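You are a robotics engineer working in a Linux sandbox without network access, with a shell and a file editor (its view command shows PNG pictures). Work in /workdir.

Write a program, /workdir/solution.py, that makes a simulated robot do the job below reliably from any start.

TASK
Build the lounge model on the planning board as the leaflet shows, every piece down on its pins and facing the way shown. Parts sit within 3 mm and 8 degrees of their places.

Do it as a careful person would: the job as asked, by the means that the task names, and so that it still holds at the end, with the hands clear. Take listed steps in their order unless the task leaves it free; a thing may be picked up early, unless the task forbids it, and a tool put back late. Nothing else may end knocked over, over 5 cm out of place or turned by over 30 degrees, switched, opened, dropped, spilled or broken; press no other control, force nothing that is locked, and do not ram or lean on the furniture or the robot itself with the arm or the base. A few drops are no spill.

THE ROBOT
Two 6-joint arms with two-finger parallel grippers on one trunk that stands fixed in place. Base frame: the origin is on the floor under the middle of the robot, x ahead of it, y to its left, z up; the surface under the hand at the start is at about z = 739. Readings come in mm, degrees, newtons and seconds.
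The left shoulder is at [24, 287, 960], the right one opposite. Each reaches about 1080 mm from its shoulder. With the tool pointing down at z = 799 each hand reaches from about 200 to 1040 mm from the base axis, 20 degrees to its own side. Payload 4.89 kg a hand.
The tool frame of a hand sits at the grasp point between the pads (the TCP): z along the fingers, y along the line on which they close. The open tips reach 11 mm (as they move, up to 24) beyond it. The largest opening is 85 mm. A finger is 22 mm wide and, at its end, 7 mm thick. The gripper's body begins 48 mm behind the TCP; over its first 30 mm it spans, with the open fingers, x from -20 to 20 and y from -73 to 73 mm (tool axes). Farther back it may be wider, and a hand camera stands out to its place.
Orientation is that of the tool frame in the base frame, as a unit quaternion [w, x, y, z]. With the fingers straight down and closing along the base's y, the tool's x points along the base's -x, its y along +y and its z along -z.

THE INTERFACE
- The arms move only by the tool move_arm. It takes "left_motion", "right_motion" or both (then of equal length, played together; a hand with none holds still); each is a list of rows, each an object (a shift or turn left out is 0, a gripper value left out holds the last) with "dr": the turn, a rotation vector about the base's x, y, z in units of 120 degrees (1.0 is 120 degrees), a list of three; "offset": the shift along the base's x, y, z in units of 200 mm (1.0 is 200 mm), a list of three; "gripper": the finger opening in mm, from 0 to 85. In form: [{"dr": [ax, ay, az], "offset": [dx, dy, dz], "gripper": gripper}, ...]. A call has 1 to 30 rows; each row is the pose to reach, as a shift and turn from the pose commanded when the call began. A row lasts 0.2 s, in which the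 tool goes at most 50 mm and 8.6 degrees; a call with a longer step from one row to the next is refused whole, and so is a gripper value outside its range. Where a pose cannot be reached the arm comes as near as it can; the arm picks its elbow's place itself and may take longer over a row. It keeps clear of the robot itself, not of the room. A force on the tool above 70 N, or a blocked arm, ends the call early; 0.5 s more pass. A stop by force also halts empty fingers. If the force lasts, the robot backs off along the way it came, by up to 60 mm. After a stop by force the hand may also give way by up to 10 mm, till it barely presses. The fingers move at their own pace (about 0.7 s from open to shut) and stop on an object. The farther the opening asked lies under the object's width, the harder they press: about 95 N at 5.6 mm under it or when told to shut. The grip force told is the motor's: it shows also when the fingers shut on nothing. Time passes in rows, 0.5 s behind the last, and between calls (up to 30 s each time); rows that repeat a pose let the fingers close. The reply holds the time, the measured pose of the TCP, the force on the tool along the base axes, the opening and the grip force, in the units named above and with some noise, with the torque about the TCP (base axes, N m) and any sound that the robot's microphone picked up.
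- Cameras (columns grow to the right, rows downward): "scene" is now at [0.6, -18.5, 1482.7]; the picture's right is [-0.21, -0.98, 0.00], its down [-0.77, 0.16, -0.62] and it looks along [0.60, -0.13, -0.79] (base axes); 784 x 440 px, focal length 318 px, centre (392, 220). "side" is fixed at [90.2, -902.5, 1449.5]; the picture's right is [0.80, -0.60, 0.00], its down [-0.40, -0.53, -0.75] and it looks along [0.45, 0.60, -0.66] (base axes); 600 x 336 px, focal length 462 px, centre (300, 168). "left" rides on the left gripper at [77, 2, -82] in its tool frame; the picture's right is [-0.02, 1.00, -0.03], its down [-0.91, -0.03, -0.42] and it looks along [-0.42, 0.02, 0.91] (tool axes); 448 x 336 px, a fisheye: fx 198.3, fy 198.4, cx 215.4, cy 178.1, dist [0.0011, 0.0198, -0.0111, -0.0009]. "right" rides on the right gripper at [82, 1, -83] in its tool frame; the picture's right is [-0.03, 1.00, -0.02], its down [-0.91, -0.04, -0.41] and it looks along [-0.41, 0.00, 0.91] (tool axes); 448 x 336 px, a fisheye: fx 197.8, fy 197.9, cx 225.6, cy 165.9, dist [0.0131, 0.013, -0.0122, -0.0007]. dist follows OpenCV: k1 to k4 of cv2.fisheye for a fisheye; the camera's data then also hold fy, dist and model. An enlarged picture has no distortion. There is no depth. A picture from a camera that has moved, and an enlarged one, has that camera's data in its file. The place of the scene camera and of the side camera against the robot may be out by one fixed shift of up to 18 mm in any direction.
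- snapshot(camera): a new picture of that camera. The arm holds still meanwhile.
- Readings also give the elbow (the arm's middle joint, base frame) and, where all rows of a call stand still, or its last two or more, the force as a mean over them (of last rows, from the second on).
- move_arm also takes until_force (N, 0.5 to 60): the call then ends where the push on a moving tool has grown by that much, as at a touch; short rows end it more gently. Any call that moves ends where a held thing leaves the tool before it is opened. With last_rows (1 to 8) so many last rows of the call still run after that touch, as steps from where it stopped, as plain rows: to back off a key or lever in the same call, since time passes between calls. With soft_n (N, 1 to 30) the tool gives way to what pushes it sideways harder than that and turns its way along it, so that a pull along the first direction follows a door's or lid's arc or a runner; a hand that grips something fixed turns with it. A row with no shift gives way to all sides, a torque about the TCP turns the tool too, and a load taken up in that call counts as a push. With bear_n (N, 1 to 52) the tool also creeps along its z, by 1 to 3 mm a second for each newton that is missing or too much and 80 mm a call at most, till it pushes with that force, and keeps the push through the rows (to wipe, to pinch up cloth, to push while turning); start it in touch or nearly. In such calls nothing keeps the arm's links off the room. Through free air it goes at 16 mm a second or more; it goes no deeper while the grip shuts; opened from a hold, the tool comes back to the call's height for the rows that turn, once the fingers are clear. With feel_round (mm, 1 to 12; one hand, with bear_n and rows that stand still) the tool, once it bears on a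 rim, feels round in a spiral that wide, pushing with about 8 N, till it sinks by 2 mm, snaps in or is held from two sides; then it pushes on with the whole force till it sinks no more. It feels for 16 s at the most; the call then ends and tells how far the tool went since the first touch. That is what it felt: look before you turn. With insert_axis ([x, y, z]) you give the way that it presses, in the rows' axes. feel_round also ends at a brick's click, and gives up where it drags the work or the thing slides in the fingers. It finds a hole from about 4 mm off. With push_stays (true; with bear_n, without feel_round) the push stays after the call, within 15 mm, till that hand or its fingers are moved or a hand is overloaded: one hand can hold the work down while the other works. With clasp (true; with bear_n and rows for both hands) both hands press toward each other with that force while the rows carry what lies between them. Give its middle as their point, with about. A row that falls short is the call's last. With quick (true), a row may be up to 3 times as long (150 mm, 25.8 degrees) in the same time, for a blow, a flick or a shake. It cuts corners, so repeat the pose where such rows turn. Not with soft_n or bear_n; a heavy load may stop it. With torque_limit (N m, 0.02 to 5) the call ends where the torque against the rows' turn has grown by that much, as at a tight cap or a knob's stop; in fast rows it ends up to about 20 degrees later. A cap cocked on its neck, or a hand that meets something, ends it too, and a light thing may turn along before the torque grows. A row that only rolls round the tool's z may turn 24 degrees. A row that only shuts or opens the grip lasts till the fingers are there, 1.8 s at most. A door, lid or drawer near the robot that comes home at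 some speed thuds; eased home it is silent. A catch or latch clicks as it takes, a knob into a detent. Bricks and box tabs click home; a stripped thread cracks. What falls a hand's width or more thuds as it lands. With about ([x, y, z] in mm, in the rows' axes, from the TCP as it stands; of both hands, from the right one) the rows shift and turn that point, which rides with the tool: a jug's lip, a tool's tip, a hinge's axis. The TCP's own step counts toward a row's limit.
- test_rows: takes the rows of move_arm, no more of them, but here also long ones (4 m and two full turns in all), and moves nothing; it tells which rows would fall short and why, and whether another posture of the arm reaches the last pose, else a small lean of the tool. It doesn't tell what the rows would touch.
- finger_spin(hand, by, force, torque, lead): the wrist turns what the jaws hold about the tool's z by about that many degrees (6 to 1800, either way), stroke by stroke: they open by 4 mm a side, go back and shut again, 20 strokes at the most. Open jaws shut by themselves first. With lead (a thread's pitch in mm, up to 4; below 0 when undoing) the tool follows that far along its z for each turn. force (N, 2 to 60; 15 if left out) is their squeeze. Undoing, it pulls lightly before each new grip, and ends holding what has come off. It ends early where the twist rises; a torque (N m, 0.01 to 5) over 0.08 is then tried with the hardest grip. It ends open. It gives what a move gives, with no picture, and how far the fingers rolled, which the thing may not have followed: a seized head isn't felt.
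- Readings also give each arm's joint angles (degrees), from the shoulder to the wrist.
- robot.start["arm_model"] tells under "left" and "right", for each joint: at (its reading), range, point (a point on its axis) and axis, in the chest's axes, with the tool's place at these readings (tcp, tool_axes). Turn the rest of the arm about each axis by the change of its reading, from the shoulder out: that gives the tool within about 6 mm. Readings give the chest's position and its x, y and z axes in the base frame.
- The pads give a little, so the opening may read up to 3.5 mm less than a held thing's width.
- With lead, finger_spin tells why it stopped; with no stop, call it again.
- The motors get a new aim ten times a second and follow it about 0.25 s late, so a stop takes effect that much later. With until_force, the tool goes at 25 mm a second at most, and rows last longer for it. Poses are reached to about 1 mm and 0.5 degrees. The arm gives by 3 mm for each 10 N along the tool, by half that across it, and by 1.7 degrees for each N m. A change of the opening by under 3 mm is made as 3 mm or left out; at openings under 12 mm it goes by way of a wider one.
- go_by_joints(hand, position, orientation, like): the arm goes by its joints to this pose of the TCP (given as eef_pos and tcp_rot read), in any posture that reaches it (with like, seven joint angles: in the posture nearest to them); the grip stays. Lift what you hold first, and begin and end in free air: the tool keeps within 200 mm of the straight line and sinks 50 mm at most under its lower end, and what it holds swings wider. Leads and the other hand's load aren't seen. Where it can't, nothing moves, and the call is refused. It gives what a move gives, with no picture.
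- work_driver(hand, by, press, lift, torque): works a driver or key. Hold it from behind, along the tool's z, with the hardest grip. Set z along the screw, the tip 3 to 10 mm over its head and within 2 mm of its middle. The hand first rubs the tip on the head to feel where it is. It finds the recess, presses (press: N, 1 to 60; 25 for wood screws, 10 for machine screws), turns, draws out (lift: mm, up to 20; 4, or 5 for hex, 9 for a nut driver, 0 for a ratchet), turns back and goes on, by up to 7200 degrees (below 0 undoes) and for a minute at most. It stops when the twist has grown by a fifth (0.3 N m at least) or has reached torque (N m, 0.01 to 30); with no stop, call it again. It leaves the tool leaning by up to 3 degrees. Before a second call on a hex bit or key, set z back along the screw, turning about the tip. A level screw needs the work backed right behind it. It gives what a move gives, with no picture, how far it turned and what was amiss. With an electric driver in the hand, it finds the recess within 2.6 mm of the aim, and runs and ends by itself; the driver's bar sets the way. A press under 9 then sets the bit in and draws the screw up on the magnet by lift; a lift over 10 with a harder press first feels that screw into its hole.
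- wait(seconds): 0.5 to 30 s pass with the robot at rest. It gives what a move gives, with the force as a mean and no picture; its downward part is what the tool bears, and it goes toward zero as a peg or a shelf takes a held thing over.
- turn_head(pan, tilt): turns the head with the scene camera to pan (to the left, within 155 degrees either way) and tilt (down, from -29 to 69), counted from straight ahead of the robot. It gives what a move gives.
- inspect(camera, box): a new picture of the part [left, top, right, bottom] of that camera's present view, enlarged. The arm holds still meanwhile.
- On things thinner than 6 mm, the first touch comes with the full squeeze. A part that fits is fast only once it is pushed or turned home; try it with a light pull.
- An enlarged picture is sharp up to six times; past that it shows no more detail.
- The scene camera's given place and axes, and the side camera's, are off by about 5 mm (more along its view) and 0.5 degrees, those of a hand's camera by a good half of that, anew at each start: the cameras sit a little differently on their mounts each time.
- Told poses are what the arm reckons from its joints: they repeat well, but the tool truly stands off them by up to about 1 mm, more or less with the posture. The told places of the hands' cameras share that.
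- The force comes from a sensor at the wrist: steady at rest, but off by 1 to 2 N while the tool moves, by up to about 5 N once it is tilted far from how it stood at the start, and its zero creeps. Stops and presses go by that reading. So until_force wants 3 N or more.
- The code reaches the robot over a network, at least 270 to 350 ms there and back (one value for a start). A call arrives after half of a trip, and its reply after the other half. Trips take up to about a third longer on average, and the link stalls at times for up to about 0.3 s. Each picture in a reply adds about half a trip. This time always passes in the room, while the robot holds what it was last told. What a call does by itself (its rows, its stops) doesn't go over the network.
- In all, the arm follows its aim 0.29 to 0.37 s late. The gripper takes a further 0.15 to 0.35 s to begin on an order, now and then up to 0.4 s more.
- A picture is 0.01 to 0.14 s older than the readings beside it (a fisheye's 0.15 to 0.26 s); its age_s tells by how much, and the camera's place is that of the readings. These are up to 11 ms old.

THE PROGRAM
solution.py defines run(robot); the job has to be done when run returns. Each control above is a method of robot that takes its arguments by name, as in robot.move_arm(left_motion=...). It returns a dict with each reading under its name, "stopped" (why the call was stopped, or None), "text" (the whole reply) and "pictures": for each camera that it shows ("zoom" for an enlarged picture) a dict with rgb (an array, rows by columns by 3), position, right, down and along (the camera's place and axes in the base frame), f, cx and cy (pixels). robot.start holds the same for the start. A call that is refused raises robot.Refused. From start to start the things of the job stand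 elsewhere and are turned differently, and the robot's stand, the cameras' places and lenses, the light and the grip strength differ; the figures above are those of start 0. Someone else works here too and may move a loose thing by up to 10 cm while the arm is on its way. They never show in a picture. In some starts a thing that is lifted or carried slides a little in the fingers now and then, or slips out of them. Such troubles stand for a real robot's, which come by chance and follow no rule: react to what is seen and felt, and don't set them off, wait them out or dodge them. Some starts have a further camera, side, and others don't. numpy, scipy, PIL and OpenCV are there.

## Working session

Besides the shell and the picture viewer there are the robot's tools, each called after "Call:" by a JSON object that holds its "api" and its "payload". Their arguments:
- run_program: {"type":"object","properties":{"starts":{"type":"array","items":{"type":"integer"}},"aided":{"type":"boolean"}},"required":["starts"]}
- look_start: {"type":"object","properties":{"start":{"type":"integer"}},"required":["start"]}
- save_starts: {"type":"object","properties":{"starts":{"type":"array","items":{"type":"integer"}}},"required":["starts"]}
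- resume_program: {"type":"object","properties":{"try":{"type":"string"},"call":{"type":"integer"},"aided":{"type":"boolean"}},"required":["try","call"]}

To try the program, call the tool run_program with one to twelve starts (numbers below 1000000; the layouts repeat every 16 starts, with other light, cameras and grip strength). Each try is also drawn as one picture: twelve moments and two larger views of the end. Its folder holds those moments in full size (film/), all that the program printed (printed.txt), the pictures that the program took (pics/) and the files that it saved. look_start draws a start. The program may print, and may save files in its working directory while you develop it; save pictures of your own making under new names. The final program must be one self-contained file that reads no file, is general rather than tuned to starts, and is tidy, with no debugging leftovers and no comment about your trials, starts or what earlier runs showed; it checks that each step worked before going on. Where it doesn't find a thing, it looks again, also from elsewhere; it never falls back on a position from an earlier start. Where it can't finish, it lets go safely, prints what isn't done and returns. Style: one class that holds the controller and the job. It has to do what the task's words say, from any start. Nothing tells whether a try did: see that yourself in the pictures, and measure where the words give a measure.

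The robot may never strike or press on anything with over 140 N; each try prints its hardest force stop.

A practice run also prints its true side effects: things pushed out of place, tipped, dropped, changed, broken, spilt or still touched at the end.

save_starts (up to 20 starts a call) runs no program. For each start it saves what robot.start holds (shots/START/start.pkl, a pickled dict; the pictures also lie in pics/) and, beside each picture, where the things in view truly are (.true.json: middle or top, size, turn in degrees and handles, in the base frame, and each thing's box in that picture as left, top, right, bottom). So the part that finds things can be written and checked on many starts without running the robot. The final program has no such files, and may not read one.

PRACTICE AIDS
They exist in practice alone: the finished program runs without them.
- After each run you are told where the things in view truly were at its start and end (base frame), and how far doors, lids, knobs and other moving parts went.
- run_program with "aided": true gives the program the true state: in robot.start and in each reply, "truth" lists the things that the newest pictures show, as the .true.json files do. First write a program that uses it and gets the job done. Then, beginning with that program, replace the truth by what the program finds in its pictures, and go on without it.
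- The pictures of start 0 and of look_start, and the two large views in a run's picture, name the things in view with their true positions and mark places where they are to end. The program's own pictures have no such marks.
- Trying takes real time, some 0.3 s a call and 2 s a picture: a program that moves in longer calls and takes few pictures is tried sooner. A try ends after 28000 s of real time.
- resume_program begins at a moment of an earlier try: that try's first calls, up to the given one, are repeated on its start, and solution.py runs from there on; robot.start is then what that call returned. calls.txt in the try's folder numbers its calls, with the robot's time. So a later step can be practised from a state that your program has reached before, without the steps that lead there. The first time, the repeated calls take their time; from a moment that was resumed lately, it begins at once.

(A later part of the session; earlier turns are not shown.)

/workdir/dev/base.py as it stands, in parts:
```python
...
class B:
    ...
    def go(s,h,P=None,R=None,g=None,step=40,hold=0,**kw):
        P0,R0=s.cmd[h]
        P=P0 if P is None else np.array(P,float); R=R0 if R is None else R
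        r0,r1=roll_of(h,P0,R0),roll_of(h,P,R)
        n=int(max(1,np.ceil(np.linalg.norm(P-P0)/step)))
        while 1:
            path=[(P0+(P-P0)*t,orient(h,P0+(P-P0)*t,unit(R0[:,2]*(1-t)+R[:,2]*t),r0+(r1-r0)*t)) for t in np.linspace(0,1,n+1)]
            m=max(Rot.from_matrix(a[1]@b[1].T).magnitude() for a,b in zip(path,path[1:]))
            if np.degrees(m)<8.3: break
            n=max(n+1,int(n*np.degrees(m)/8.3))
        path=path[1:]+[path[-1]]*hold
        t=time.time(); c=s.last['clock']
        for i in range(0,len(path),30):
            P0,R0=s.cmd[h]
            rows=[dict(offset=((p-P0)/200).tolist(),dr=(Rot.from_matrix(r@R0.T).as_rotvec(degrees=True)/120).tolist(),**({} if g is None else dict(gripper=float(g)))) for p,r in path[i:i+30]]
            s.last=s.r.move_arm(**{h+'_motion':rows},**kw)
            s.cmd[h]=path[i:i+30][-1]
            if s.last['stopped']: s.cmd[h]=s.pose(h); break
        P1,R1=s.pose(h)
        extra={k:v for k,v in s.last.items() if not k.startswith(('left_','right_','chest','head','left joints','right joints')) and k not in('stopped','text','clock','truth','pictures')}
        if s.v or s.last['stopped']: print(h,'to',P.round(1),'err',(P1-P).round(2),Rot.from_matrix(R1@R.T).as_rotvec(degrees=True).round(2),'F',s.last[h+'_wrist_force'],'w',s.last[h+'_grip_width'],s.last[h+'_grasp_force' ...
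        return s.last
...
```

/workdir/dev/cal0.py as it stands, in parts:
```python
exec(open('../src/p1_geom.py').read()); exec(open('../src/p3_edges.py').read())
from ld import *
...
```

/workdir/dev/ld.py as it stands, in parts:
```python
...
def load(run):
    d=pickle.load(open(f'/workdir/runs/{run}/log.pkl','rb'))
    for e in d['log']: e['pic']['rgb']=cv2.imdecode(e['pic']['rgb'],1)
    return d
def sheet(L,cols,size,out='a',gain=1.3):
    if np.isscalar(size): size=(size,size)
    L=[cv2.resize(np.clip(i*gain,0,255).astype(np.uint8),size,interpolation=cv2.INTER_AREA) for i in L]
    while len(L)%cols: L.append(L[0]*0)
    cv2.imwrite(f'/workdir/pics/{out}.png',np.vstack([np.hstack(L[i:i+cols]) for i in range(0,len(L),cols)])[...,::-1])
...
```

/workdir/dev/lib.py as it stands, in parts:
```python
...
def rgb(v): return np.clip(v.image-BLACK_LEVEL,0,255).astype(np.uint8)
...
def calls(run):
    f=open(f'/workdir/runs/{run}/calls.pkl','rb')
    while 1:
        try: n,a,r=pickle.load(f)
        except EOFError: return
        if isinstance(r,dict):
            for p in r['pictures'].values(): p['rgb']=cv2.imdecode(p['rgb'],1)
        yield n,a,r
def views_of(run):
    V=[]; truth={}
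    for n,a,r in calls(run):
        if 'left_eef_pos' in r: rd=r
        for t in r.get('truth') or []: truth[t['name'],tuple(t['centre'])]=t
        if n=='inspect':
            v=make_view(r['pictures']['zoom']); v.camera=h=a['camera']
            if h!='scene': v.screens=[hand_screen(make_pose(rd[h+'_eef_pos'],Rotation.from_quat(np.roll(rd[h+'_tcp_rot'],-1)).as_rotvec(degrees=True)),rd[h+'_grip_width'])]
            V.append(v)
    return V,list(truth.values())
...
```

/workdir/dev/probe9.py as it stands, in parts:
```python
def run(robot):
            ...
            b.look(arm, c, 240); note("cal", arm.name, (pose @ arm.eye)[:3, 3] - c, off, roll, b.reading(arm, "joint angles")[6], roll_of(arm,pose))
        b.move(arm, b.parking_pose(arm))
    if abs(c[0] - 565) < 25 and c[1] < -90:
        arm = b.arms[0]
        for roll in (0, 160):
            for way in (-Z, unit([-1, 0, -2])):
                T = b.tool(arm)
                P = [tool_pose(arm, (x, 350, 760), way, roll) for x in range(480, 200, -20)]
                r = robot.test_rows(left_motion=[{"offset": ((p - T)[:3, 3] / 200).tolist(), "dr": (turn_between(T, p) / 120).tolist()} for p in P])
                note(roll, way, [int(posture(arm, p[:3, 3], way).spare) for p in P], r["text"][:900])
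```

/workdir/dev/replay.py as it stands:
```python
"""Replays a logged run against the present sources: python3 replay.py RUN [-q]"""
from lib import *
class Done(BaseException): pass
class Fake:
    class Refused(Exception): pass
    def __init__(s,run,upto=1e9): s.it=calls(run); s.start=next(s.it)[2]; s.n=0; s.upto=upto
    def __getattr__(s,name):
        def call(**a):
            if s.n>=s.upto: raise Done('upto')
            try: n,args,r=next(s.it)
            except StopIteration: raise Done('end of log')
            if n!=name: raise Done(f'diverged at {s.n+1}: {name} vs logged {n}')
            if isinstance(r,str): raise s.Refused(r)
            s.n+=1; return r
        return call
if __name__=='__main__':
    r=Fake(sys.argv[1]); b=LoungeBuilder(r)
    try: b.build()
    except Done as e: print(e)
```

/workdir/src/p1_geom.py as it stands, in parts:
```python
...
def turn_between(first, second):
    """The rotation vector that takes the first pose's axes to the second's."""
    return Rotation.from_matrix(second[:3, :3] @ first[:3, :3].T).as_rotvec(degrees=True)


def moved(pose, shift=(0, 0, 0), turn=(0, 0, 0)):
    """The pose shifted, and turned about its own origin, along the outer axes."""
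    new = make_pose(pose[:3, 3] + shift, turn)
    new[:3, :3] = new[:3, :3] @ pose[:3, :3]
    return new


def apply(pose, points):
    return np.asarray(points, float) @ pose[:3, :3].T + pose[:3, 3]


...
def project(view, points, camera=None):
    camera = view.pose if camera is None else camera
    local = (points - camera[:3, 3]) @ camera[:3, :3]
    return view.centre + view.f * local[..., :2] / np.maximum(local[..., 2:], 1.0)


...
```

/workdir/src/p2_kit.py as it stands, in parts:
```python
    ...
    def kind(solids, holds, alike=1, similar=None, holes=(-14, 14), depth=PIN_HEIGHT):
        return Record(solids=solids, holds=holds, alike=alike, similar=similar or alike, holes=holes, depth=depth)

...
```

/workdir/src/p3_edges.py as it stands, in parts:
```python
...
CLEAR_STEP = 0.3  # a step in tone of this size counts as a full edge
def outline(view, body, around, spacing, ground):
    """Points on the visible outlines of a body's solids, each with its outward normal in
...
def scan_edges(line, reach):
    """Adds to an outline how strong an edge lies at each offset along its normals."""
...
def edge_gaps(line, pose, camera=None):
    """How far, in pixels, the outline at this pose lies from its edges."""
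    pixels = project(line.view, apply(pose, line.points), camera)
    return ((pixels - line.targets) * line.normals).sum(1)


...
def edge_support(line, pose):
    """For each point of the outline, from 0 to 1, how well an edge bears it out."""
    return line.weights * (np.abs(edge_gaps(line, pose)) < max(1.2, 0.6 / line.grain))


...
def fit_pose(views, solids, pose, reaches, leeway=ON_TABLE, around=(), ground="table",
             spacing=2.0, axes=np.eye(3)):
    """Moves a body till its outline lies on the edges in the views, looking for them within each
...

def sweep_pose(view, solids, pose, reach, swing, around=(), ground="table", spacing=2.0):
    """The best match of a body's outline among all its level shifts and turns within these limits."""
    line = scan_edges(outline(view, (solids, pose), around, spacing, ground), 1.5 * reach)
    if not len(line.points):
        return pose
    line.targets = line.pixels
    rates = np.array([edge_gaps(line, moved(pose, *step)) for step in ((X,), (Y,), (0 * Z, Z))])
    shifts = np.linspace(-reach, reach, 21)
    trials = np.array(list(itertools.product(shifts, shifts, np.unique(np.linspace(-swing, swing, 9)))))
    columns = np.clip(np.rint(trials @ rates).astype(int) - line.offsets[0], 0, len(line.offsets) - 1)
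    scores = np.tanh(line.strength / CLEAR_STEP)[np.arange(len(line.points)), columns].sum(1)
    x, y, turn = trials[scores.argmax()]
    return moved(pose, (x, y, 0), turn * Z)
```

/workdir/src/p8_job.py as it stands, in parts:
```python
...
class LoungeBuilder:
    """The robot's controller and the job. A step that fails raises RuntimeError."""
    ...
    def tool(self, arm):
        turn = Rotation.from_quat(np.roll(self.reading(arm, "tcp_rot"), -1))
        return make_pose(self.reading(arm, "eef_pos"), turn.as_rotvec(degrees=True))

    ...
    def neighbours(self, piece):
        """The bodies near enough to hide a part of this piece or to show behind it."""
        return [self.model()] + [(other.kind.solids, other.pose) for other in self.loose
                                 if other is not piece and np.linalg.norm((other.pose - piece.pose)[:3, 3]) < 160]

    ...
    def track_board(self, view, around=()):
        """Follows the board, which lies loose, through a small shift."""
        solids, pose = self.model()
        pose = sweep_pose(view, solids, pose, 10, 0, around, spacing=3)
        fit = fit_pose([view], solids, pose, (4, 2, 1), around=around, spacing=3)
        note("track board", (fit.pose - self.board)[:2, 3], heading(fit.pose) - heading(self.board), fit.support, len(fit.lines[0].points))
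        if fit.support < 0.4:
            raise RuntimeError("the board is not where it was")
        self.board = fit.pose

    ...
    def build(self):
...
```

```bash
cd /workdir/dev && cat ld.py && cat > q1.py <<'E'
from lib import *
run=sys.argv[1]; a,b=int(sys.argv[2]),int(sys.argv[3])
S=[]
for i,(n,args,r) in enumerate(calls(run)):
    if i<a: continue
    if i>b: break
    if n=='inspect':
        im=r['pictures']['zoom']['rgb'].copy(); cv2.putText(im,str(i),(5,35),0,1.2,(255,255,0),2); S.append(im)
        print(i,n,args['camera'])
    elif isinstance(r,dict) and 'left_eef_pos' in r:
        h='left' if 'left_motion' in args else 'right'
        print(i,n,h,len(args.get(h+'_motion',[])),{k:v for k,v in args.items() if 'motion' not in k},'t',r['clock'],r[h+'_eef_pos'],'w',r[h+'_grip_width'],'g',r[h+'_grasp_force'],'F',r[h+'_wrist_force'],'T',r[h+'_wrist_torque'],(r['stopped'] or '')[:40])
    else: print(i,n,str(r)[:200])
if S: sheet(S[:12],4,(400,400))
E
python3 q1.py 010_start133 99 125
```

```text
import pickle,cv2,numpy as np
def load(run):
    d=pickle.load(open(f'/workdir/runs/{run}/log.pkl','rb'))
    for e in d['log']: e['pic']['rgb']=cv2.imdecode(e['pic']['rgb'],1)
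    return d
def sheet(L,cols,size,out='a',gain=1.3):
    if np.isscalar(size): size=(size,size)
    L=[cv2.resize(np.clip(i*gain,0,255).astype(np.uint8),size,interpolation=cv2.INTER_AREA) for i in L]
    while len(L)%cols: L.append(L[0]*0)
    cv2.imwrite(f'/workdir/pics/{out}.png',np.vstack([np.hstack(L[i:i+cols]) for i in range(0,len(L),cols)])[...,::-1])
def last(start):
    import glob
    return sorted(glob.glob(f'/workdir/runs/*start{start}'))[-1].split('/')[-1]
99 move_arm left 12 {} t 223.3 [411.3, 97.4, 845.6] w 61.6 g 0.0 F [0.5, -0.2, 0.6] T [0.04, 0.09, 0.01] 
100 inspect left
101 move_arm left 4 {} t 225.8 [412.0, 96.9, 795.3] w 61.6 g 0.0 F [0.3, 0.2, 1.2] T [-0.02, 0.06, 0.01] 
102 inspect left
103 move_arm left 8 {'until_force': 5} t 229.1 [412.9, 96.4, 765.7] w 61.6 g 0.0 F [0.3, -0.2, 0.0] T [0.05, 0.04, 0.01] 
104 move_arm left 3 {} t 232.0 [412.9, 96.4, 765.9] w 53.2 g 19.9 F [0.3, 0.0, 0.1] T [0.0, 0.06, 0.0] 
105 inspect left
106 move_arm left 6 {} t 234.8 [412.6, 96.5, 825.5] w 53.2 g 20.0 F [1.5, -0.5, 0.0] T [0.09, 0.23, -0.01] 
107 move_arm left 12 {} t 238.3 [725.5, -68.6, 836.8] w 53.2 g 19.7 F [0.6, 0.6, 0.7] T [-0.09, 0.11, 0.0] 
108 inspect left
109 inspect left
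110 move_arm left 8 {'until_force': 6} t 242.2 [726.2, -68.6, 798.3] w 53.2 g 20.4 F [1.0, 2.4, 1.0] T [-0.07, 0.15, 0.01] 
111 move_arm left 9 {'until_force': 8} t 244.5 [726.0, -68.8, 794.2] w 53.2 g 20.6 F [0.6, 0.9, 2.3] T [-0.03, 0.05, 0.0] stopped in row 7 (left hand): the force 
112 move_arm left 4 {} t 246.4 [725.9, -68.5, 836.7] w 53.2 g 20.8 F [0.8, 0.4, -0.4] T [-0.05, 0.11, -0.02] 
113 inspect left
114 inspect left
115 move_arm left 8 {'until_force': 6} t 250.4 [725.5, -67.8, 798.0] w 53.2 g 19.6 F [0.9, -0.1, 1.2] T [-0.01, 0.08, 0.0] 
116 move_arm left 8 {'until_force': 8} t 252.5 [725.7, -67.9, 794.2] w 53.2 g 20.8 F [0.8, -0.2, 1.9] T [-0.04, 0.11, 0.02] stopped in row 6 (left hand): the force 
117 move_arm left 4 {} t 254.4 [725.8, -66.9, 836.8] w 53.2 g 20.4 F [0.9, 0.9, -0.9] T [-0.12, 0.11, -0.03] 
118 inspect left
119 inspect left
120 move_arm left 8 {'until_force': 6} t 258.5 [725.4, -70.5, 801.5] w 53.2 g 19.9 F [0.8, 0.9, 1.3] T [-0.13, 0.05, 0.01] stopped in row 8 (left hand): the force 
121 move_arm left 4 {} t 260.4 [725.4, -70.4, 836.6] w 53.2 g 20.6 F [-0.1, 0.6, -0.3] T [-0.07, 0.0, -0.02] 
122 inspect left
123 inspect left
124 move_arm left 8 {'until_force': 6} t 264.2 [726.7, -68.7, 799.6] w 53.2 g 20.3 F [-2.9, 0.3, 1.8] T [0.05, 0.14, 0.06] 
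125 move_arm left 9 {'until_force': 8} t 265.9 [726.6, -68.8, 799.4] w 53.2 g 20.1 F [-1.1, -0.1, 0.0] T [0.03, -0.01, 0.03] stopped in row 4 (left hand): the force 
```

View /workdir/pics/a.png

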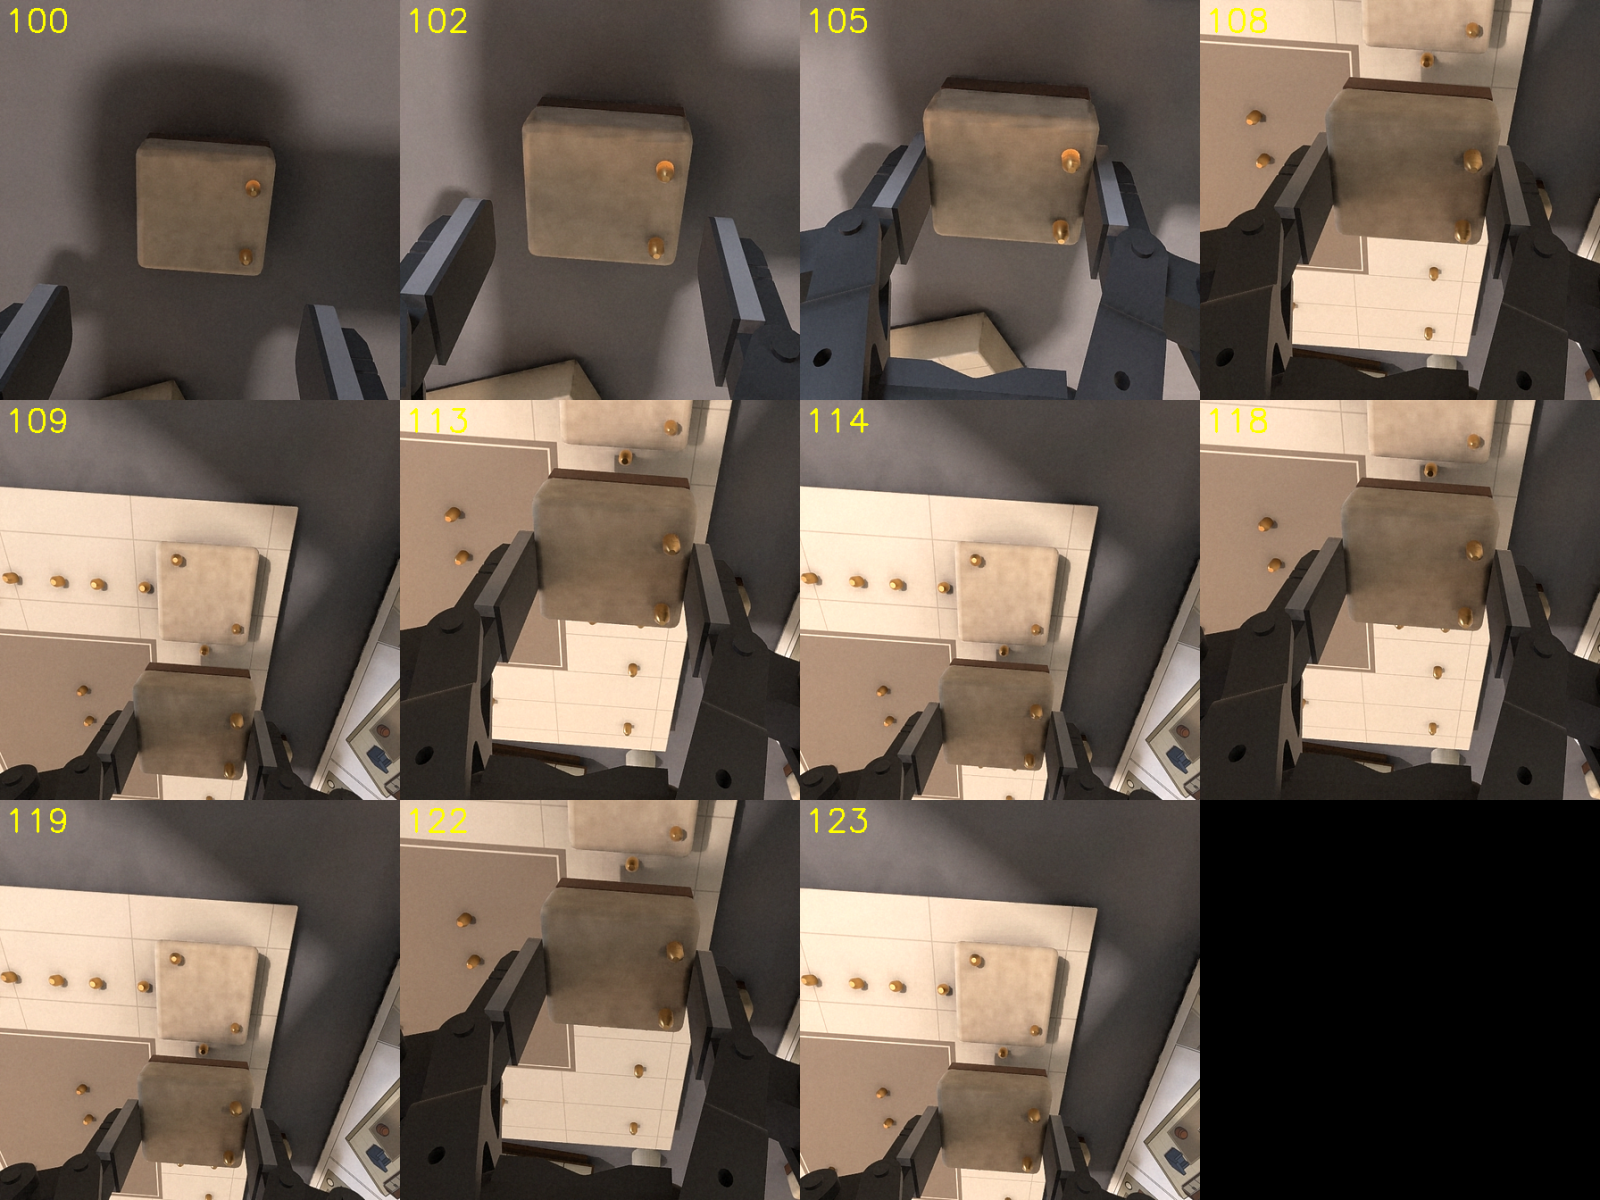

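```bash
cd /workdir && for s in 128 129 133 136; do echo == $s; grep " grip " runs/010_start$s/notes.txt | awk '{printf "%s/%s/%s  ", $3,$4,$5}'; echo; done; grep -o '"gripper": [0-9.]*' runs/010_start133/calls.txt | head -3; sed -n 100,108p runs/010_start133/calls.txt | cut -c1-300; grep -i "force\|grip" runs/007_start0/printed.txt | head -20; grep -i "force\|grip" runs/008_start0/printed.txt | head
```

```text
== 128
49.70/49.56/22.2  49.70/49.56/21.3  49.70/49.56/20.8  49.70/49.56/20.4  49.70/49.56/21.1  49.70/49.56/20.6  49.70/49.56/21.0  16.00/15.86/24.6  16.00/15.86/24.2  16.00/15.86/24.2  16.00/15.86/24.8  14.80/14.87/23.7  14.80/14.87/24.2  14.80/14.87/23.4  14.80/14.87/23.4  14.80/14.87/23.9  14.80/14.87/24.2  14.80/14.87/23.5  41.20/41.63/20.0  51.60/51.54/22.8  33.10/32.90/22.6  25.60/25.77/24.4  49.10/49.56/20.0  
== 129
50.70/50.69/34.9  50.70/50.69/34.8  50.70/50.69/35.1  50.70/50.69/34.7  50.70/50.69/34.9  16.30/16.22/38.6  16.30/16.22/38.8  15.20/15.21/32.6  15.20/15.21/34.4  15.20/15.21/34.9  15.20/15.21/34.5  49.60/49.68/34.9  15.20/15.21/34.4  42.90/42.58/34.5  52.90/52.72/34.9  34.00/33.66/35.3  26.30/26.36/35.5  50.30/50.69/35.2  5.90/6.08/57.7  27.40/27.37/35.1  
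== 133
53.60/53.47/20.0  53.20/53.47/19.9  53.60/53.47/20.2  53.60/53.47/20.4  53.60/53.47/20.0  53.60/53.47/20.3  53.60/53.47/20.4  17.20/17.11/20.2  17.20/17.11/21.0  16.00/16.04/20.5  16.00/16.04/12.6  16.00/16.04/20.6  16.00/16.04/21.1  16.00/16.04/20.6  52.40/52.40/20.1  16.00/16.04/21.2  44.80/44.92/20.3  55.60/55.61/20.1  35.20/35.50/20.1  27.60/27.80/20.2  53.20/53.47/20.1  6.40/6.42/19.9  27.20/28.87/20.0  
== 136
48.50/48.49/44.4  48.50/48.49/42.5  48.50/48.49/45.0  48.50/48.49/44.7  48.50/48.49/43.3  15.50/15.52/42.5  15.50/15.52/41.2  14.50/14.55/36.6  14.50/14.55/46.9  14.50/14.55/47.4  14.50/14.55/43.6  14.50/14.55/42.1  40.30/40.73/34.6  50.50/50.43/44.9  50.50/50.43/44.5  32.00/32.20/42.9  25.10/25.22/44.4  47.90/48.49/35.1  5.60/5.82/55.2  24.40/26.19/32.9  
100 223.7 s inspect
101 225.8 s move_arm
102 226.2 s inspect
103 229.1 s move_arm
104 232.0 s move_arm
105 232.4 s inspect
106 234.8 s move_arm
107 238.3 s move_arm
108 238.7 s inspect
left to [ 678.9 -204.1  784.7] err [-0.05 -0.62  3.87] [-0.11  0.01  0.04] F [-0.9, -0.9, 1.5] w 49.5 71.2 stopped in row 10 (left hand): the force on the tool changed by as much as was asked; the commanded pose now lies on the row's line, as far along as the tool got {'stopped in row 10 (left hand)': "the force on the tool changed by as much as was asked; the commanded pose now lies on the row's line, as far along as the tool got"} j7 30 30 dt 3.2 real 2.4
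left to [ 677.5 -204.9  785. ] err [0.54 0.35 3.57] [-0.  0.  0.] F [0.3, -0.2, 2.0] w 49.5 71.3 stopped in row 10 (left hand): the force on the tool changed by as much as was asked; the commanded pose now lies on the row's line, as far along as the tool got {'stopped in row 10 (left hand)': "the force on the tool changed by as much as was asked; the commanded pose now lies on the row's line, as far along as the tool got"} j7 30 30 dt 3.2 real 2.2
```

```bash
cd /workdir && for s in 128 129 133 136; do echo == $s; grep "PLAN\|pushed\|TROUBLE" runs/010_start$s/notes.txt | awk '/PLAN/{printf "\n%s %s %s: ", $1,$3,$4} /pushed/{match($0,/\] -?[0-9.]+/); printf "%s ", substr($0,RSTART+2,RLENGTH-2)} /TROUBLE/{printf " %s", $0}' | awk 'NF>4 || NF<4 {print; next} {printf "%s; ", $0}' | cut -c1-400 | head -30; echo; done
```

```text
== 128

82 0 corner: -0.12 ; 98 1 seat: 0.18 ; 114 2 seat: -0.12 ; 130 3 seat: -0.32 ; 146 4 seat:  154 TROUBLE the seat slipped out of the fingers
162 4 seat: 
175 4 seat: -0.22 ; 191 5 armrest: 3.58 3.78 15.28 3.18 14.68 14.68 14.68 
241 5 armrest: 1.88 ; 258 6 armrest: 3.78 3.58 15.38 3.48 15.08 15.08 15.38 
308 6 armrest: -0.02 ; 324 7 corner:  332 TROUBLE the corner backrest slipped out of the fingers
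340 7 corner: -0.30 ; 356 8 backrest: 3.10 3.10 9.10 7.10 8.80 8.90 8.90 
405 8 backrest: -0.20 ; 421 9 backrest: -0.40 ; 437 10 backrest: -0.20 ; 453 11 backrest: -0.20 ; 469 12 table: -0.22 ; 486 13 table: 
488 13 table: -0.22 ; 504 14 pouffe: 0.08 ; 520 15 sideboard: -0.12 ; 537 16 armchair: 9.38 2.28 
558 17 lamp: 
560 17 lamp: 
562 17 lamp: 
564 17 lamp: 
566 17 lamp: 
568 17 lamp: 
570 17 lamp: 
572 17 lamp: 
574 17 lamp: 
576 17 lamp: 
578 17 lamp: 
580 17 lamp: 
582 17 lamp: 
584 17 lamp: 
586 17 lamp: 
588 17 lamp: 
590 17 lamp: 
592 17 lamp: 
594 17 lamp: 
596 17 lamp: 
598 17 lamp: 

== 129

82 0 corner: 0.02 ; 98 1 seat:  102 TROUBLE the seat is not where it was
110 1 seat: 0.02 ; 126 2 seat: 0.22 ; 142 3 seat: -0.18 ; 159 4 seat: 0.12 ; 176 5 armrest: 0.12 ; 192 6 armrest: 0.12 ; 209 7 corner: -0.02 ; 226 8 backrest: 0.18 ; 242 9 backrest: 0.18 ; 259 10 backrest: -0.12 ; 275 11 backrest: 
288 11 backrest: -0.02 ; 305 12 table: 0.02 ; 322 13 table: 0.21 ; 339 14 pouffe: 0.22 ; 356 15 sideboard: 
359 15 sideboard: 0.42 ; 375 16 armchair: 0.22 ; 392 17 lamp: -0.18 ; 408 18 lamp: 0.21 ; 

== 133

82 0 corner: 0.21 ; 98 1 seat: 6.91 6.91 14.21 12.11 6.41 24.51 13.91 
144 1 seat: -0.19 ; 160 2 seat: -0.09 ; 176 3 seat: 0.11 ; 192 4 seat: 7.01 24.91 6.71 13.81 11.61 24.51 13.61 
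237 4 seat: -0.29 ; 253 5 armrest: 0.21 ; 271 6 armrest: 0.11 ; 287 7 corner: 3.48 8.88 3.08 3.18 7.88 7.98 2.58 
336 7 corner: -0.22 ; 353 8 backrest: -0.22 ; 369 9 backrest:  374 TROUBLE the backrest is not where it was
382 9 backrest: 0.28 ; 398 10 backrest: -0.02 ; 414 11 backrest: 
427 11 backrest: 0.18 ; 444 12 table: -0.29 ; 460 13 table: -0.29 ; 476 14 pouffe: 0.01 ; 492 15 sideboard: 0.11 ; 509 16 armchair: 0.21 ; 525 17 lamp: 0.31 ; 541 18 lamp: -1.87 ; 

== 136

82 0 corner: 0.10 ; 98 1 seat: 0.30 ; 114 2 seat: 0.00 ; 130 3 seat: -0.10 ; 147 4 seat: -0.10 ; 164 5 armrest: 0.00 ; 182 6 armrest: -0.19 ; 198 7 corner: -0.24 ; 215 8 backrest: 0.05 ; 231 9 backrest: 0.20 ; 247 10 backrest: -0.24 ; 264 11 backrest: -0.44 ; 280 12 table: 0.20 ; 297 13 table: 5.70 ; 316 13 table: -0.20 ; 332 14 pouffe: 0.10 ; 349 15 sideboard: 6.62 0.72 
370 16 armchair: -0.20 ; 386 17 lamp: -0.20 ; 402 18 lamp: -0.01 ; 
```

```bash
cd /workdir && awk '$1>=146 && $1<=420' runs/010_start128/notes.txt | grep -v "route\|found\|track\|above\|look" | cut -c1-120 | head -110
```

```text
146 placed seat [ 0.01 -0.26] 0.27 0.77
146 PLAN 4 seat [917.88 186.16] left 9.40 False w 49.56 contact 350 lean 0.00
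152 grip 49.70 49.56 21.1 [-0.43 -0.07  0.31]
153 held [-0.2  -0.19  0.08] -0.98 0.98
154 TROUBLE the seat slipped out of the fingers
162 missing []
162 PLAN 4 seat [918.82 183.59] left 8.53 False w 49.56 contact 350 lean 0.00
168 grip 49.70 49.56 20.6 [ 0.58 -0.37  0.82]
169 held [-0.45 -0.03  0.15] -1.19 0.95
175 PLAN 4 seat [705. 100.] left 0.10 True w 49.56 contact 350 lean 0.00
181 grip 49.70 49.56 21.0 [0.04 0.04 0.02]
182 held [ 0.02  0.14 -0.48] -0.36 0.92
185 held [-0.81 -0.08  0.63] -0.52 0.91
188 pushed [0. 0.] -0.22 [-0.17  0.23  0.22] [-0.29 -0.78 -0.69] True
191 placed seat [ 0.34 -0.03] 0.53 0.83
191 PLAN 5 armrest [ 611.33 -420.83] right 2.25 True w 15.86 contact 176 lean 0.00
198 grip 16.00 15.86 24.6 [-0.19 -0.19  0.35]
199 held [-0.6  -0.09 -0.13] -3.18 0.98
202 held [ 0.02 -0.03  0.41] 2.19 0.98
205 pushed [0. 0.] 3.58 [ 0.22 -0.33 -3.58] [-0.13 -0.29 -0.1 ] True
207 held [-0.22 -0.09  3.71] 0.51 1.00
210 pushed [1.6 0. ] 3.78 [ 0.72 -0.31 -3.78] [-0.99 -0.69 -0.9 ] True
212 held [-0.49  0.12 -0.12] -0.64 0.98
215 pushed [-1.6  0. ] 15.28 [ -2.46  -0.2  -15.27] [ 0.17 -0.22 -0.5 ] True
217 held [ 0.66  0.18 -0.21] 0.81 0.94
220 pushed [0.  1.6] 3.18 [-0.13  0.88 -3.18] [-0.42 -1.86 -0.2 ] True
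222 held [-0.09 -0.68  0.06] 0.51 0.85
225 pushed [ 0.  -1.6] 14.68 [ -0.03  -1.97 -14.68] [-0.15 -0.39 -0.4 ] True
227 held [-0.04  0.38 -0.31] -0.63 1.00
230 pushed [3.2 0. ] 14.68 [  2.94  -0.19 -14.68] [-0.04 -0.3  -0.6 ] True
232 held [ 0.28  0.23 -0.11] 0.25 0.98
235 pushed [-3.2  0. ] 14.68 [ -2.99   0.25 -14.67] [-0.19 -0.78 -0.6 ] True
241 PLAN 5 armrest [705. 100.] left 2.24 True w 15.86 contact 176 lean 0.00
248 grip 16.00 15.86 24.2 [0.41 0.03 0.05]
249 held [ 0.08 -0.22  0.16] 1.60 0.99
252 held [-0.32  0.1   2.28] -2.30 1.00
255 pushed [0. 0.] 1.88 [-0.35  0.17 -1.88] [-0.48 -0.65 -0.9 ] True
258 placed armrest [ 0.2  -0.33] -0.14 0.71
258 PLAN 6 armrest [ 766.41 -606.87] right 2.18 True w 15.86 contact 176 lean 0.00
265 grip 16.00 15.86 24.2 [ 0.11 -0.43 -0.05]
266 held [-0.67 -0.22 -0.16] -3.82 0.95
269 held [-0.13 -0.34  4.34] 2.10 0.99
272 pushed [0. 0.] 3.78 [-0.51  0.37 -3.78] [-0.1   0.01 -1.2 ] True
274 held [0.26 0.49 0.4 ] 0.56 0.96
277 pushed [1.6 0. ] 3.58 [ 0.54 -0.02 -3.58] [-2.47  0.4   0.21] True
279 held [-0.24 -0.3  -0.82] -0.58 0.96
282 pushed [-1.6  0. ] 15.38 [ -1.88   0.19 -15.37] [ 0.17  0.68 -1.4 ] True
284 held [0.37 0.08 0.11] 0.49 0.96
287 pushed [0.  1.6] 3.48 [ 0.17  1.07 -3.48] [-1.    0.11 -0.9 ] True
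289 held [-0.07  0.14 -0.09] -0.51 0.98
292 pushed [ 0.  -1.6] 15.08 [  0.12  -0.84 -15.08] [-0.97  1.22 -1.09] True
294 held [-0.13 -0.3   0.16] -0.17 0.95
297 pushed [3.2 0. ] 15.08 [  2.44   0.57 -15.08] [-0.13 -0.18 -1.4 ] True
299 held [-0.07  0.26 -0.52] 0.22 0.93
302 pushed [-3.2  0. ] 15.38 [ -3.14  -0.45 -15.37] [-0.18  0.22 -0.8 ] True
308 PLAN 6 armrest [705. 100.] right 2.17 True w 15.86 contact 176 lean 0.00
314 grip 16.00 15.86 24.8 [-0.06  0.06 -0.25]
315 held [-0.7   0.    0.22] -2.30 0.96
318 held [ 0.09 -0.23  0.32] 1.00 0.98
321 pushed [0. 0.] -0.02 [0.   0.44 0.02] [-0.48  0.25 -1.4 ] True
324 placed armrest [-0.1  -0.02] 0.39 0.71
324 PLAN 7 corner backrest [ 663.79 -601.54] right 0.52 True w 14.87 contact 350 lean 0.00
330 grip 14.80 14.87 23.7 [-0.17 -0.98  0.35]
331 held [-0.69 -0.32  0.53] -2.54 0.96
332 TROUBLE the corner backrest slipped out of the fingers
340 missing []
340 PLAN 7 corner backrest [ 627.18 -577.99] right 0.52 True w 14.87 contact 350 lean 0.00
346 grip 14.80 14.87 24.2 [0.34 0.46 0.65]
347 held [-1.16 -0.1   0.33] -2.58 0.86
350 held [ 0.08 -0.09  1.74] 3.99 0.62
353 pushed [0. 0.] -0.30 [-0.17 -0.37  0.3 ] [-0.17  0.22 -0.4 ] True
356 placed corner backrest [0.05 0.05] 0.34 0.88
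356 PLAN 8 backrest [ 545.39 -386.3 ] right 0.02 True w 14.87 contact 350 lean 0.00
362 grip 14.80 14.87 23.4 [-0.55  0.33  0.05]
363 held [-0.25 -0.04  0.14] -1.51 0.98
366 held [ 0.7   0.04 -2.66] -0.90 0.66
369 pushed [0. 0.] 3.10 [-0.55 -0.41 -3.1 ] [-0.18  0.22 -1.  ] True
371 held [0.33 0.08 3.12] 0.03 0.79
374 pushed [1.6 0. ] 3.10 [ 0.95  0.05 -3.1 ] [-0.38  0.15 -0.4 ] True
376 held [-0.02  0.02 -0.42] -0.00 0.76
379 pushed [-1.6  0. ] 9.10 [-1.94  0.32 -9.1 ] [-0.18  0.12 -1.3 ] True
381 held [-0.54 -0.12  2.24] 0.28 0.75
384 pushed [0.  1.6] 7.10 [-0.57  0.77 -7.1 ] [-0.49  0.15 -0.1 ] True
386 held [ 0.51  0.03 -1.65] -0.28 0.74
389 pushed [ 0.  -1.6] 8.80 [-0.46 -1.66 -8.8 ] [-0.01 -0.1  -0.8 ] True
391 held [ 0.27  0.28 -0.8 ] -0.22 0.73
394 pushed [3.2 0. ] 8.90 [ 3.13 -0.09 -8.89] [ 0.05  0.4  -1.  ] True
396 held [-0.23 -0.11 -0.05] 0.00 0.77
399 pushed [-3.2  0. ] 8.90 [-3.54 -0.03 -8.91] [ 0.2  -0.02 -1.1 ] True
405 PLAN 8 backrest [705. 100.] right 0.00 True w 14.87 contact 350 lean 0.00
411 grip 14.80 14.87 23.4 [ 0.2  -0.27  0.35]
412 held [-0.31  0.18  0.04] -1.40 0.80
415 held [ 0.77 -0.23 -2.62] -1.10 0.68
418 pushed [0. 0.] -0.20 [-0.56  0.04  0.2 ] [-0.75 -0.42 -0.5 ] True
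```

```bash
cd /workdir
cd dev && export OMP_NUM_THREADS=1 OPENBLAS_NUM_THREADS=1 && cat > mkheld.py <<'E'
from replay import *
import copy, lib
run=sys.argv[1]; H=[]
def nt(*a):
    if a[0]=='pushed': H[-1].height=a[2]
lib.note=nt
old=LoungeBuilder.sight_held
def sh(self,arm):
    pic=self.picture; got=[]
    self.picture=lambda *a: (got.append(pic(*a)),got[-1])[1]
    old(self,arm); del self.picture
    H.append(Record(n=r.n,view=got[0],tool=self.tool(arm),grip=arm.grip.copy(),kind=arm.held.kind,around=self.neighbours(arm.held),height=None))
LoungeBuilder.sight_held=sh
r=Fake(run); b=LoungeBuilder(r)
try: b.build()
except Done as e: print(e)
pickle.dump(H,open(f'/tmp/held{run[-3:]}.pkl','wb')); print(len(H))
E
(for s in 128 129; do python3 mkheld.py 010_start$s; done > /tmp/o1 2>&1 &  for s in 133 136; do python3 mkheld.py 010_start$s; done > /tmp/o2 2>&1; wait); tail -n 5 /tmp/o1 /tmp/o2
```

```text
Still running in the background as job /tmp/bash_jobs.1000/33a16282c23a (pid 3748).
```

```bash
cat /tmp/o1 /tmp/o2; ls -la /tmp/held*; tail -n 2 /workdir/runs/010_start1*/printed.txt; top -b -n1 | head -12
```

```text
Step 10: the backrest is not where it was; looking again.
built 19
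63
built 19
41
-rw-r--r-- 1 agent agent 152730573 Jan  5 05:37 /tmp/held133.pkl
-rw-r--r-- 1 agent agent  99577705 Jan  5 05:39 /tmp/held136.pkl
==> /workdir/runs/010_start128/printed.txt <==
built 17
real 1697 cpu 609 calls 626

==> /workdir/runs/010_start129/printed.txt <==
built 19
real 887 cpu 166 calls 426

==> /workdir/runs/010_start133/printed.txt <==
built 19
real 1081 cpu 165 calls 559

==> /workdir/runs/010_start136/printed.txt <==
built 19
real 815 cpu 121 calls 420
top - 05:44:41 up  3:13,  0 users,  load average: 1.00, 1.21, 1.01
Tasks: 90 total, 2 running, 88 sleep, 0 d-sleep, 0 stopped, 0 zombie
%Cpu(s): 50.0 us,  0.0 sy,  0.0 ni, 47.6 id,  0.0 wa,  0.0 hi,  0.0 si,  2.4 st 
MiB Mem :   3983.7 total,   3378.1 free,    575.5 used,    255.2 buff/cache     
MiB Swap:      0.0 total,      0.0 free,      0.0 used.   3408.3 avail Mem 

  PID USER      PR  NI    VIRT    RES    SHR S  %CPU  %MEM     TIME+ COMMAND
 3754 agent     20   0  671476 291500  61740 R 103.9   7.1   9:41.23 python3.13
    1 root      10 -10   65484  13360  10128 S   0.0   0.3   0:40.25 process_a+
    2 root      20   0       0      0      0 S   0.0   0.0   0:00.00 kthreadd
    3 root      20   0       0      0      0 S   0.0   0.0   0:00.00 pool_work+
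    4 root       0 -20       0      0      0 I   0.0   0.0   0:00.00 kworker/R+
```

```bash
cd /workdir && python3 - <<'E'
import re
s=open('src/p3_edges.py').read()
i=s.index('def sweep_pose')
s=s[:i]+'''def sweep_pose(view, solids, pose, ranges, around=(), ground="table", spacing=2.0, axes=np.eye(3)):
    """The best match of a body's outline among all shifts along and turns about the axes that
    the six ranges list."""
    trials = np.array(list(itertools.product(*map(np.atleast_1d, ranges))), float)
    line = scan_edges(outline(view, (solids, pose), around, spacing, ground), 1.5 * np.abs(trials).max())
    if not len(line.points):
        return pose
    line.targets = line.pixels
    rates = np.array([edge_gaps(line, moved(pose, axes @ step[:3], axes @ step[3:])) for step in np.eye(6)])
    columns = np.clip(np.rint(trials @ rates).astype(int) - line.offsets[0], 0, len(line.offsets) - 1)
    scores = np.tanh(line.strength / CLEAR_STEP)[np.arange(len(line.points)), columns].sum(1)
    change = trials[scores.argmax()]
    return moved(pose, axes @ change[:3], axes @ change[3:])


'''
open('src/p3_edges.py','w').write(s)
s=open('src/p8_job.py').read()
s=s.replace('sweep_pose(view, solids, pose, 10, 0, around, spacing=3)','sweep_pose(view, solids, pose, (range(-10, 11), range(-10, 11), 0, 0, 0, 0), around, spacing=3)')
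open('src/p8_job.py','w').write(s)
E
cd dev; cat > t9.py <<'E'
from lib import *
S=[]
show=[int(a) for a in sys.argv[2:]]
for h in pickle.load(open(f'/tmp/held{sys.argv[1]}.pkl','rb')):
    if show and h.n not in show: continue
    if h.height is None and not show: continue
    p0=h.tool@h.grip; ax=h.tool[:3,:3]
    p=sweep_pose(h.view,h.kind.solids,p0,(np.arange(-2,2.1,.5),np.arange(-1,1.1,.5),np.arange(-2,10.1,.5),0,np.arange(-6,7,3),0),h.around,spacing=1.5,axes=ax)
    f=fit_pose([h.view],h.kind.solids,p,(1.5,1),(1,.5,2,0,3,0),h.around,spacing=1.5,axes=ax)
    d=lambda q:np.r_[(q-p0)[:3,3]@ax,turn_between(p0,q)@ax[:,1]]
    print(h.n,'%-16s'%h.kind.name,d(p),d(f.pose),'%.2f'%f.support,h.height and round(h.height,1))
    im=rgb(h.view).copy()
    for u,s in zip(project(h.view,apply(f.pose,f.lines[0].points)),edge_support(f.lines[0],f.pose)): cv2.circle(im,(int(u[0]*16),int(u[1]*16)),14,(0,255,0) if s>.3 else (255,0,0),-1,cv2.LINE_AA,4)
    S.append(im)
if show: sheet(S,3,448,gain=1.1)
E
export OMP_NUM_THREADS=1 OPENBLAS_NUM_THREADS=1; python3 t9.py 133; ls /tmp/held*
```

```text
92 corner seat      [ -1.00  -0.00   1.00   0.00] [ -0.61  -0.31   0.24  -0.68] 0.93 0.2
108 seat             [ -1.00   0.00   0.50   0.00] [ -0.70  -0.29  -0.10  -0.80] 0.85 6.9
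113 seat             [ -1.50  -0.00   7.50   0.00] [ -1.03  -0.06   6.35  -1.73] 0.84 6.9
118 seat             [ -2.00   0.00   7.00  -3.00] [ -0.99  -0.27   6.41  -1.70] 0.87 14.2
122 seat             [ -1.00   0.50   7.00   0.00] [ -0.72  -0.20   6.51  -1.43] 0.86 12.1
127 seat             [ -1.00   1.00   6.50   0.00] [ -1.07  -0.17   6.45  -1.53] 0.82 6.4
132 seat             [ -1.00  -0.00   7.50   0.00] [ -0.68  -0.28   6.67  -0.93] 0.82 24.5
136 seat             [ -1.50   1.00   8.00   0.00] [ -0.65  -0.10   6.57  -0.68] 0.86 13.9
154 seat             [ -1.50   0.50   2.00   0.00] [ -0.83  -0.01   0.58  -0.75] 0.84 -0.2
170 seat             [ -1.50   0.50   1.00   0.00] [ -0.92  -0.16   0.08  -0.87] 0.88 -0.1
186 seat             [  0.50  -0.50  -0.00   0.00] [  0.35  -0.50  -0.01  -0.54] 0.92 0.1
202 seat             [  1.00  -0.50  -1.00   0.00] [  0.29  -0.25  -0.03  -1.16] 0.80 7.0
207 seat             [ -1.50  -1.00   6.00  -6.00] [  0.02   0.07   4.61  -4.28] 0.85 24.9
211 seat             [ -0.50  -0.50   5.00  -6.00] [  0.60   0.30   4.02  -4.29] 0.86 6.7
216 seat             [ -0.50   0.00   5.50  -3.00] [ -0.21   0.19   5.50  -3.13] 0.79 13.8
220 seat             [ -1.50  -1.00   6.50  -6.00] [  0.27   0.37   5.35  -3.25] 0.91 11.6
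225 seat             [  0.50   1.00   4.00  -3.00] [  0.44   0.22   4.35  -3.74] 0.84 24.5
229 seat             [  0.50  -1.00   3.50  -3.00] [  0.37   0.12   3.40  -3.87] 0.82 13.6
247 seat             [ -0.50  -0.50  -1.00   0.00] [ -0.86  -0.27  -0.44  -1.16] 0.79 -0.3
265 armrest          [ -1.50  -0.50   1.00  -3.00] [ -0.79  -0.45   0.75  -1.54] 0.91 0.2
281 armrest          [ -0.50  -0.00   1.00   0.00] [  0.15   0.15   0.50  -0.24] 1.00 0.1
297 corner backrest  [ -0.00  -0.00   3.00   3.00] [ -0.22  -0.09   3.05   2.27] 1.00 3.5
302 corner backrest  [  0.00   0.00   2.50   3.00] [ -0.14  -0.42   2.61   2.33] 1.00 8.9
307 corner backrest  [  0.50  -0.00   2.00   3.00] [ -0.41  -0.32   3.15   1.76] 1.00 3.1
312 corner backrest  [ -0.00   0.00   2.00   3.00] [ -0.55  -0.36   2.63   1.62] 1.00 3.2
317 corner backrest  [  0.50   0.00   2.00   3.00] [ -0.42  -0.12   2.80   1.65] 0.99 7.9
322 corner backrest  [  0.50   0.00   2.00   3.00] [ -0.83  -0.17   3.05   1.01] 0.98 8.0
327 corner backrest  [  0.50   0.00   2.00   3.00] [ -0.78   0.00   3.06   0.59] 0.96 2.6
347 corner backrest  [  0.50   0.00  -1.50   0.00] [ -0.57  -0.21   0.20  -0.80] 0.68 -0.2
363 backrest         [  0.00  -0.50   0.50   0.00] [ -0.59  -0.46   0.46  -1.47] 1.00 -0.2
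392 backrest         [  0.50   0.00   0.00   0.00] [ -0.54  -0.13   0.93  -2.10] 0.92 0.3
408 backrest         [ -0.50  -0.50   1.00   0.00] [ -0.60  -0.66   0.93  -1.93] 0.84 -0.0
438 backrest         [ -0.00   0.00  -1.50  -3.00] [  0.21   0.05  -1.31  -2.14] 0.95 0.2
454 table frame      [ -1.50  -1.00   1.50   0.00] [ -0.68  -0.58   0.79   0.31] 0.67 -0.3
470 table top        [  0.50  -0.50  -0.50   0.00] [  0.53  -0.38  -0.38  -0.04] 0.99 -0.3
486 pouffe           [ -1.50  -0.00   1.00  -3.00] [ -0.51  -0.22  -0.05  -3.10] 0.84 0.0
503 sideboard        [ -1.50  -0.50   2.50   0.00] [ -1.14  -0.24   2.30  -1.66] 0.80 0.1
519 armchair         [ -1.00  -0.50   1.00   0.00] [ -1.32  -0.60   0.96  -0.97] 0.97 0.2
535 lamp stand       [ -2.00  -0.50   4.50   3.00] [ -2.09  -0.93   4.47   3.15] 0.90 0.3
551 lamp shade       [ -2.00  -0.50   4.00   6.00] [ -1.61  -0.50   3.61   7.02] 0.48 -1.9
/tmp/held128.pkl
/tmp/held129.pkl
/tmp/held133.pkl
/tmp/held136.pkl
```

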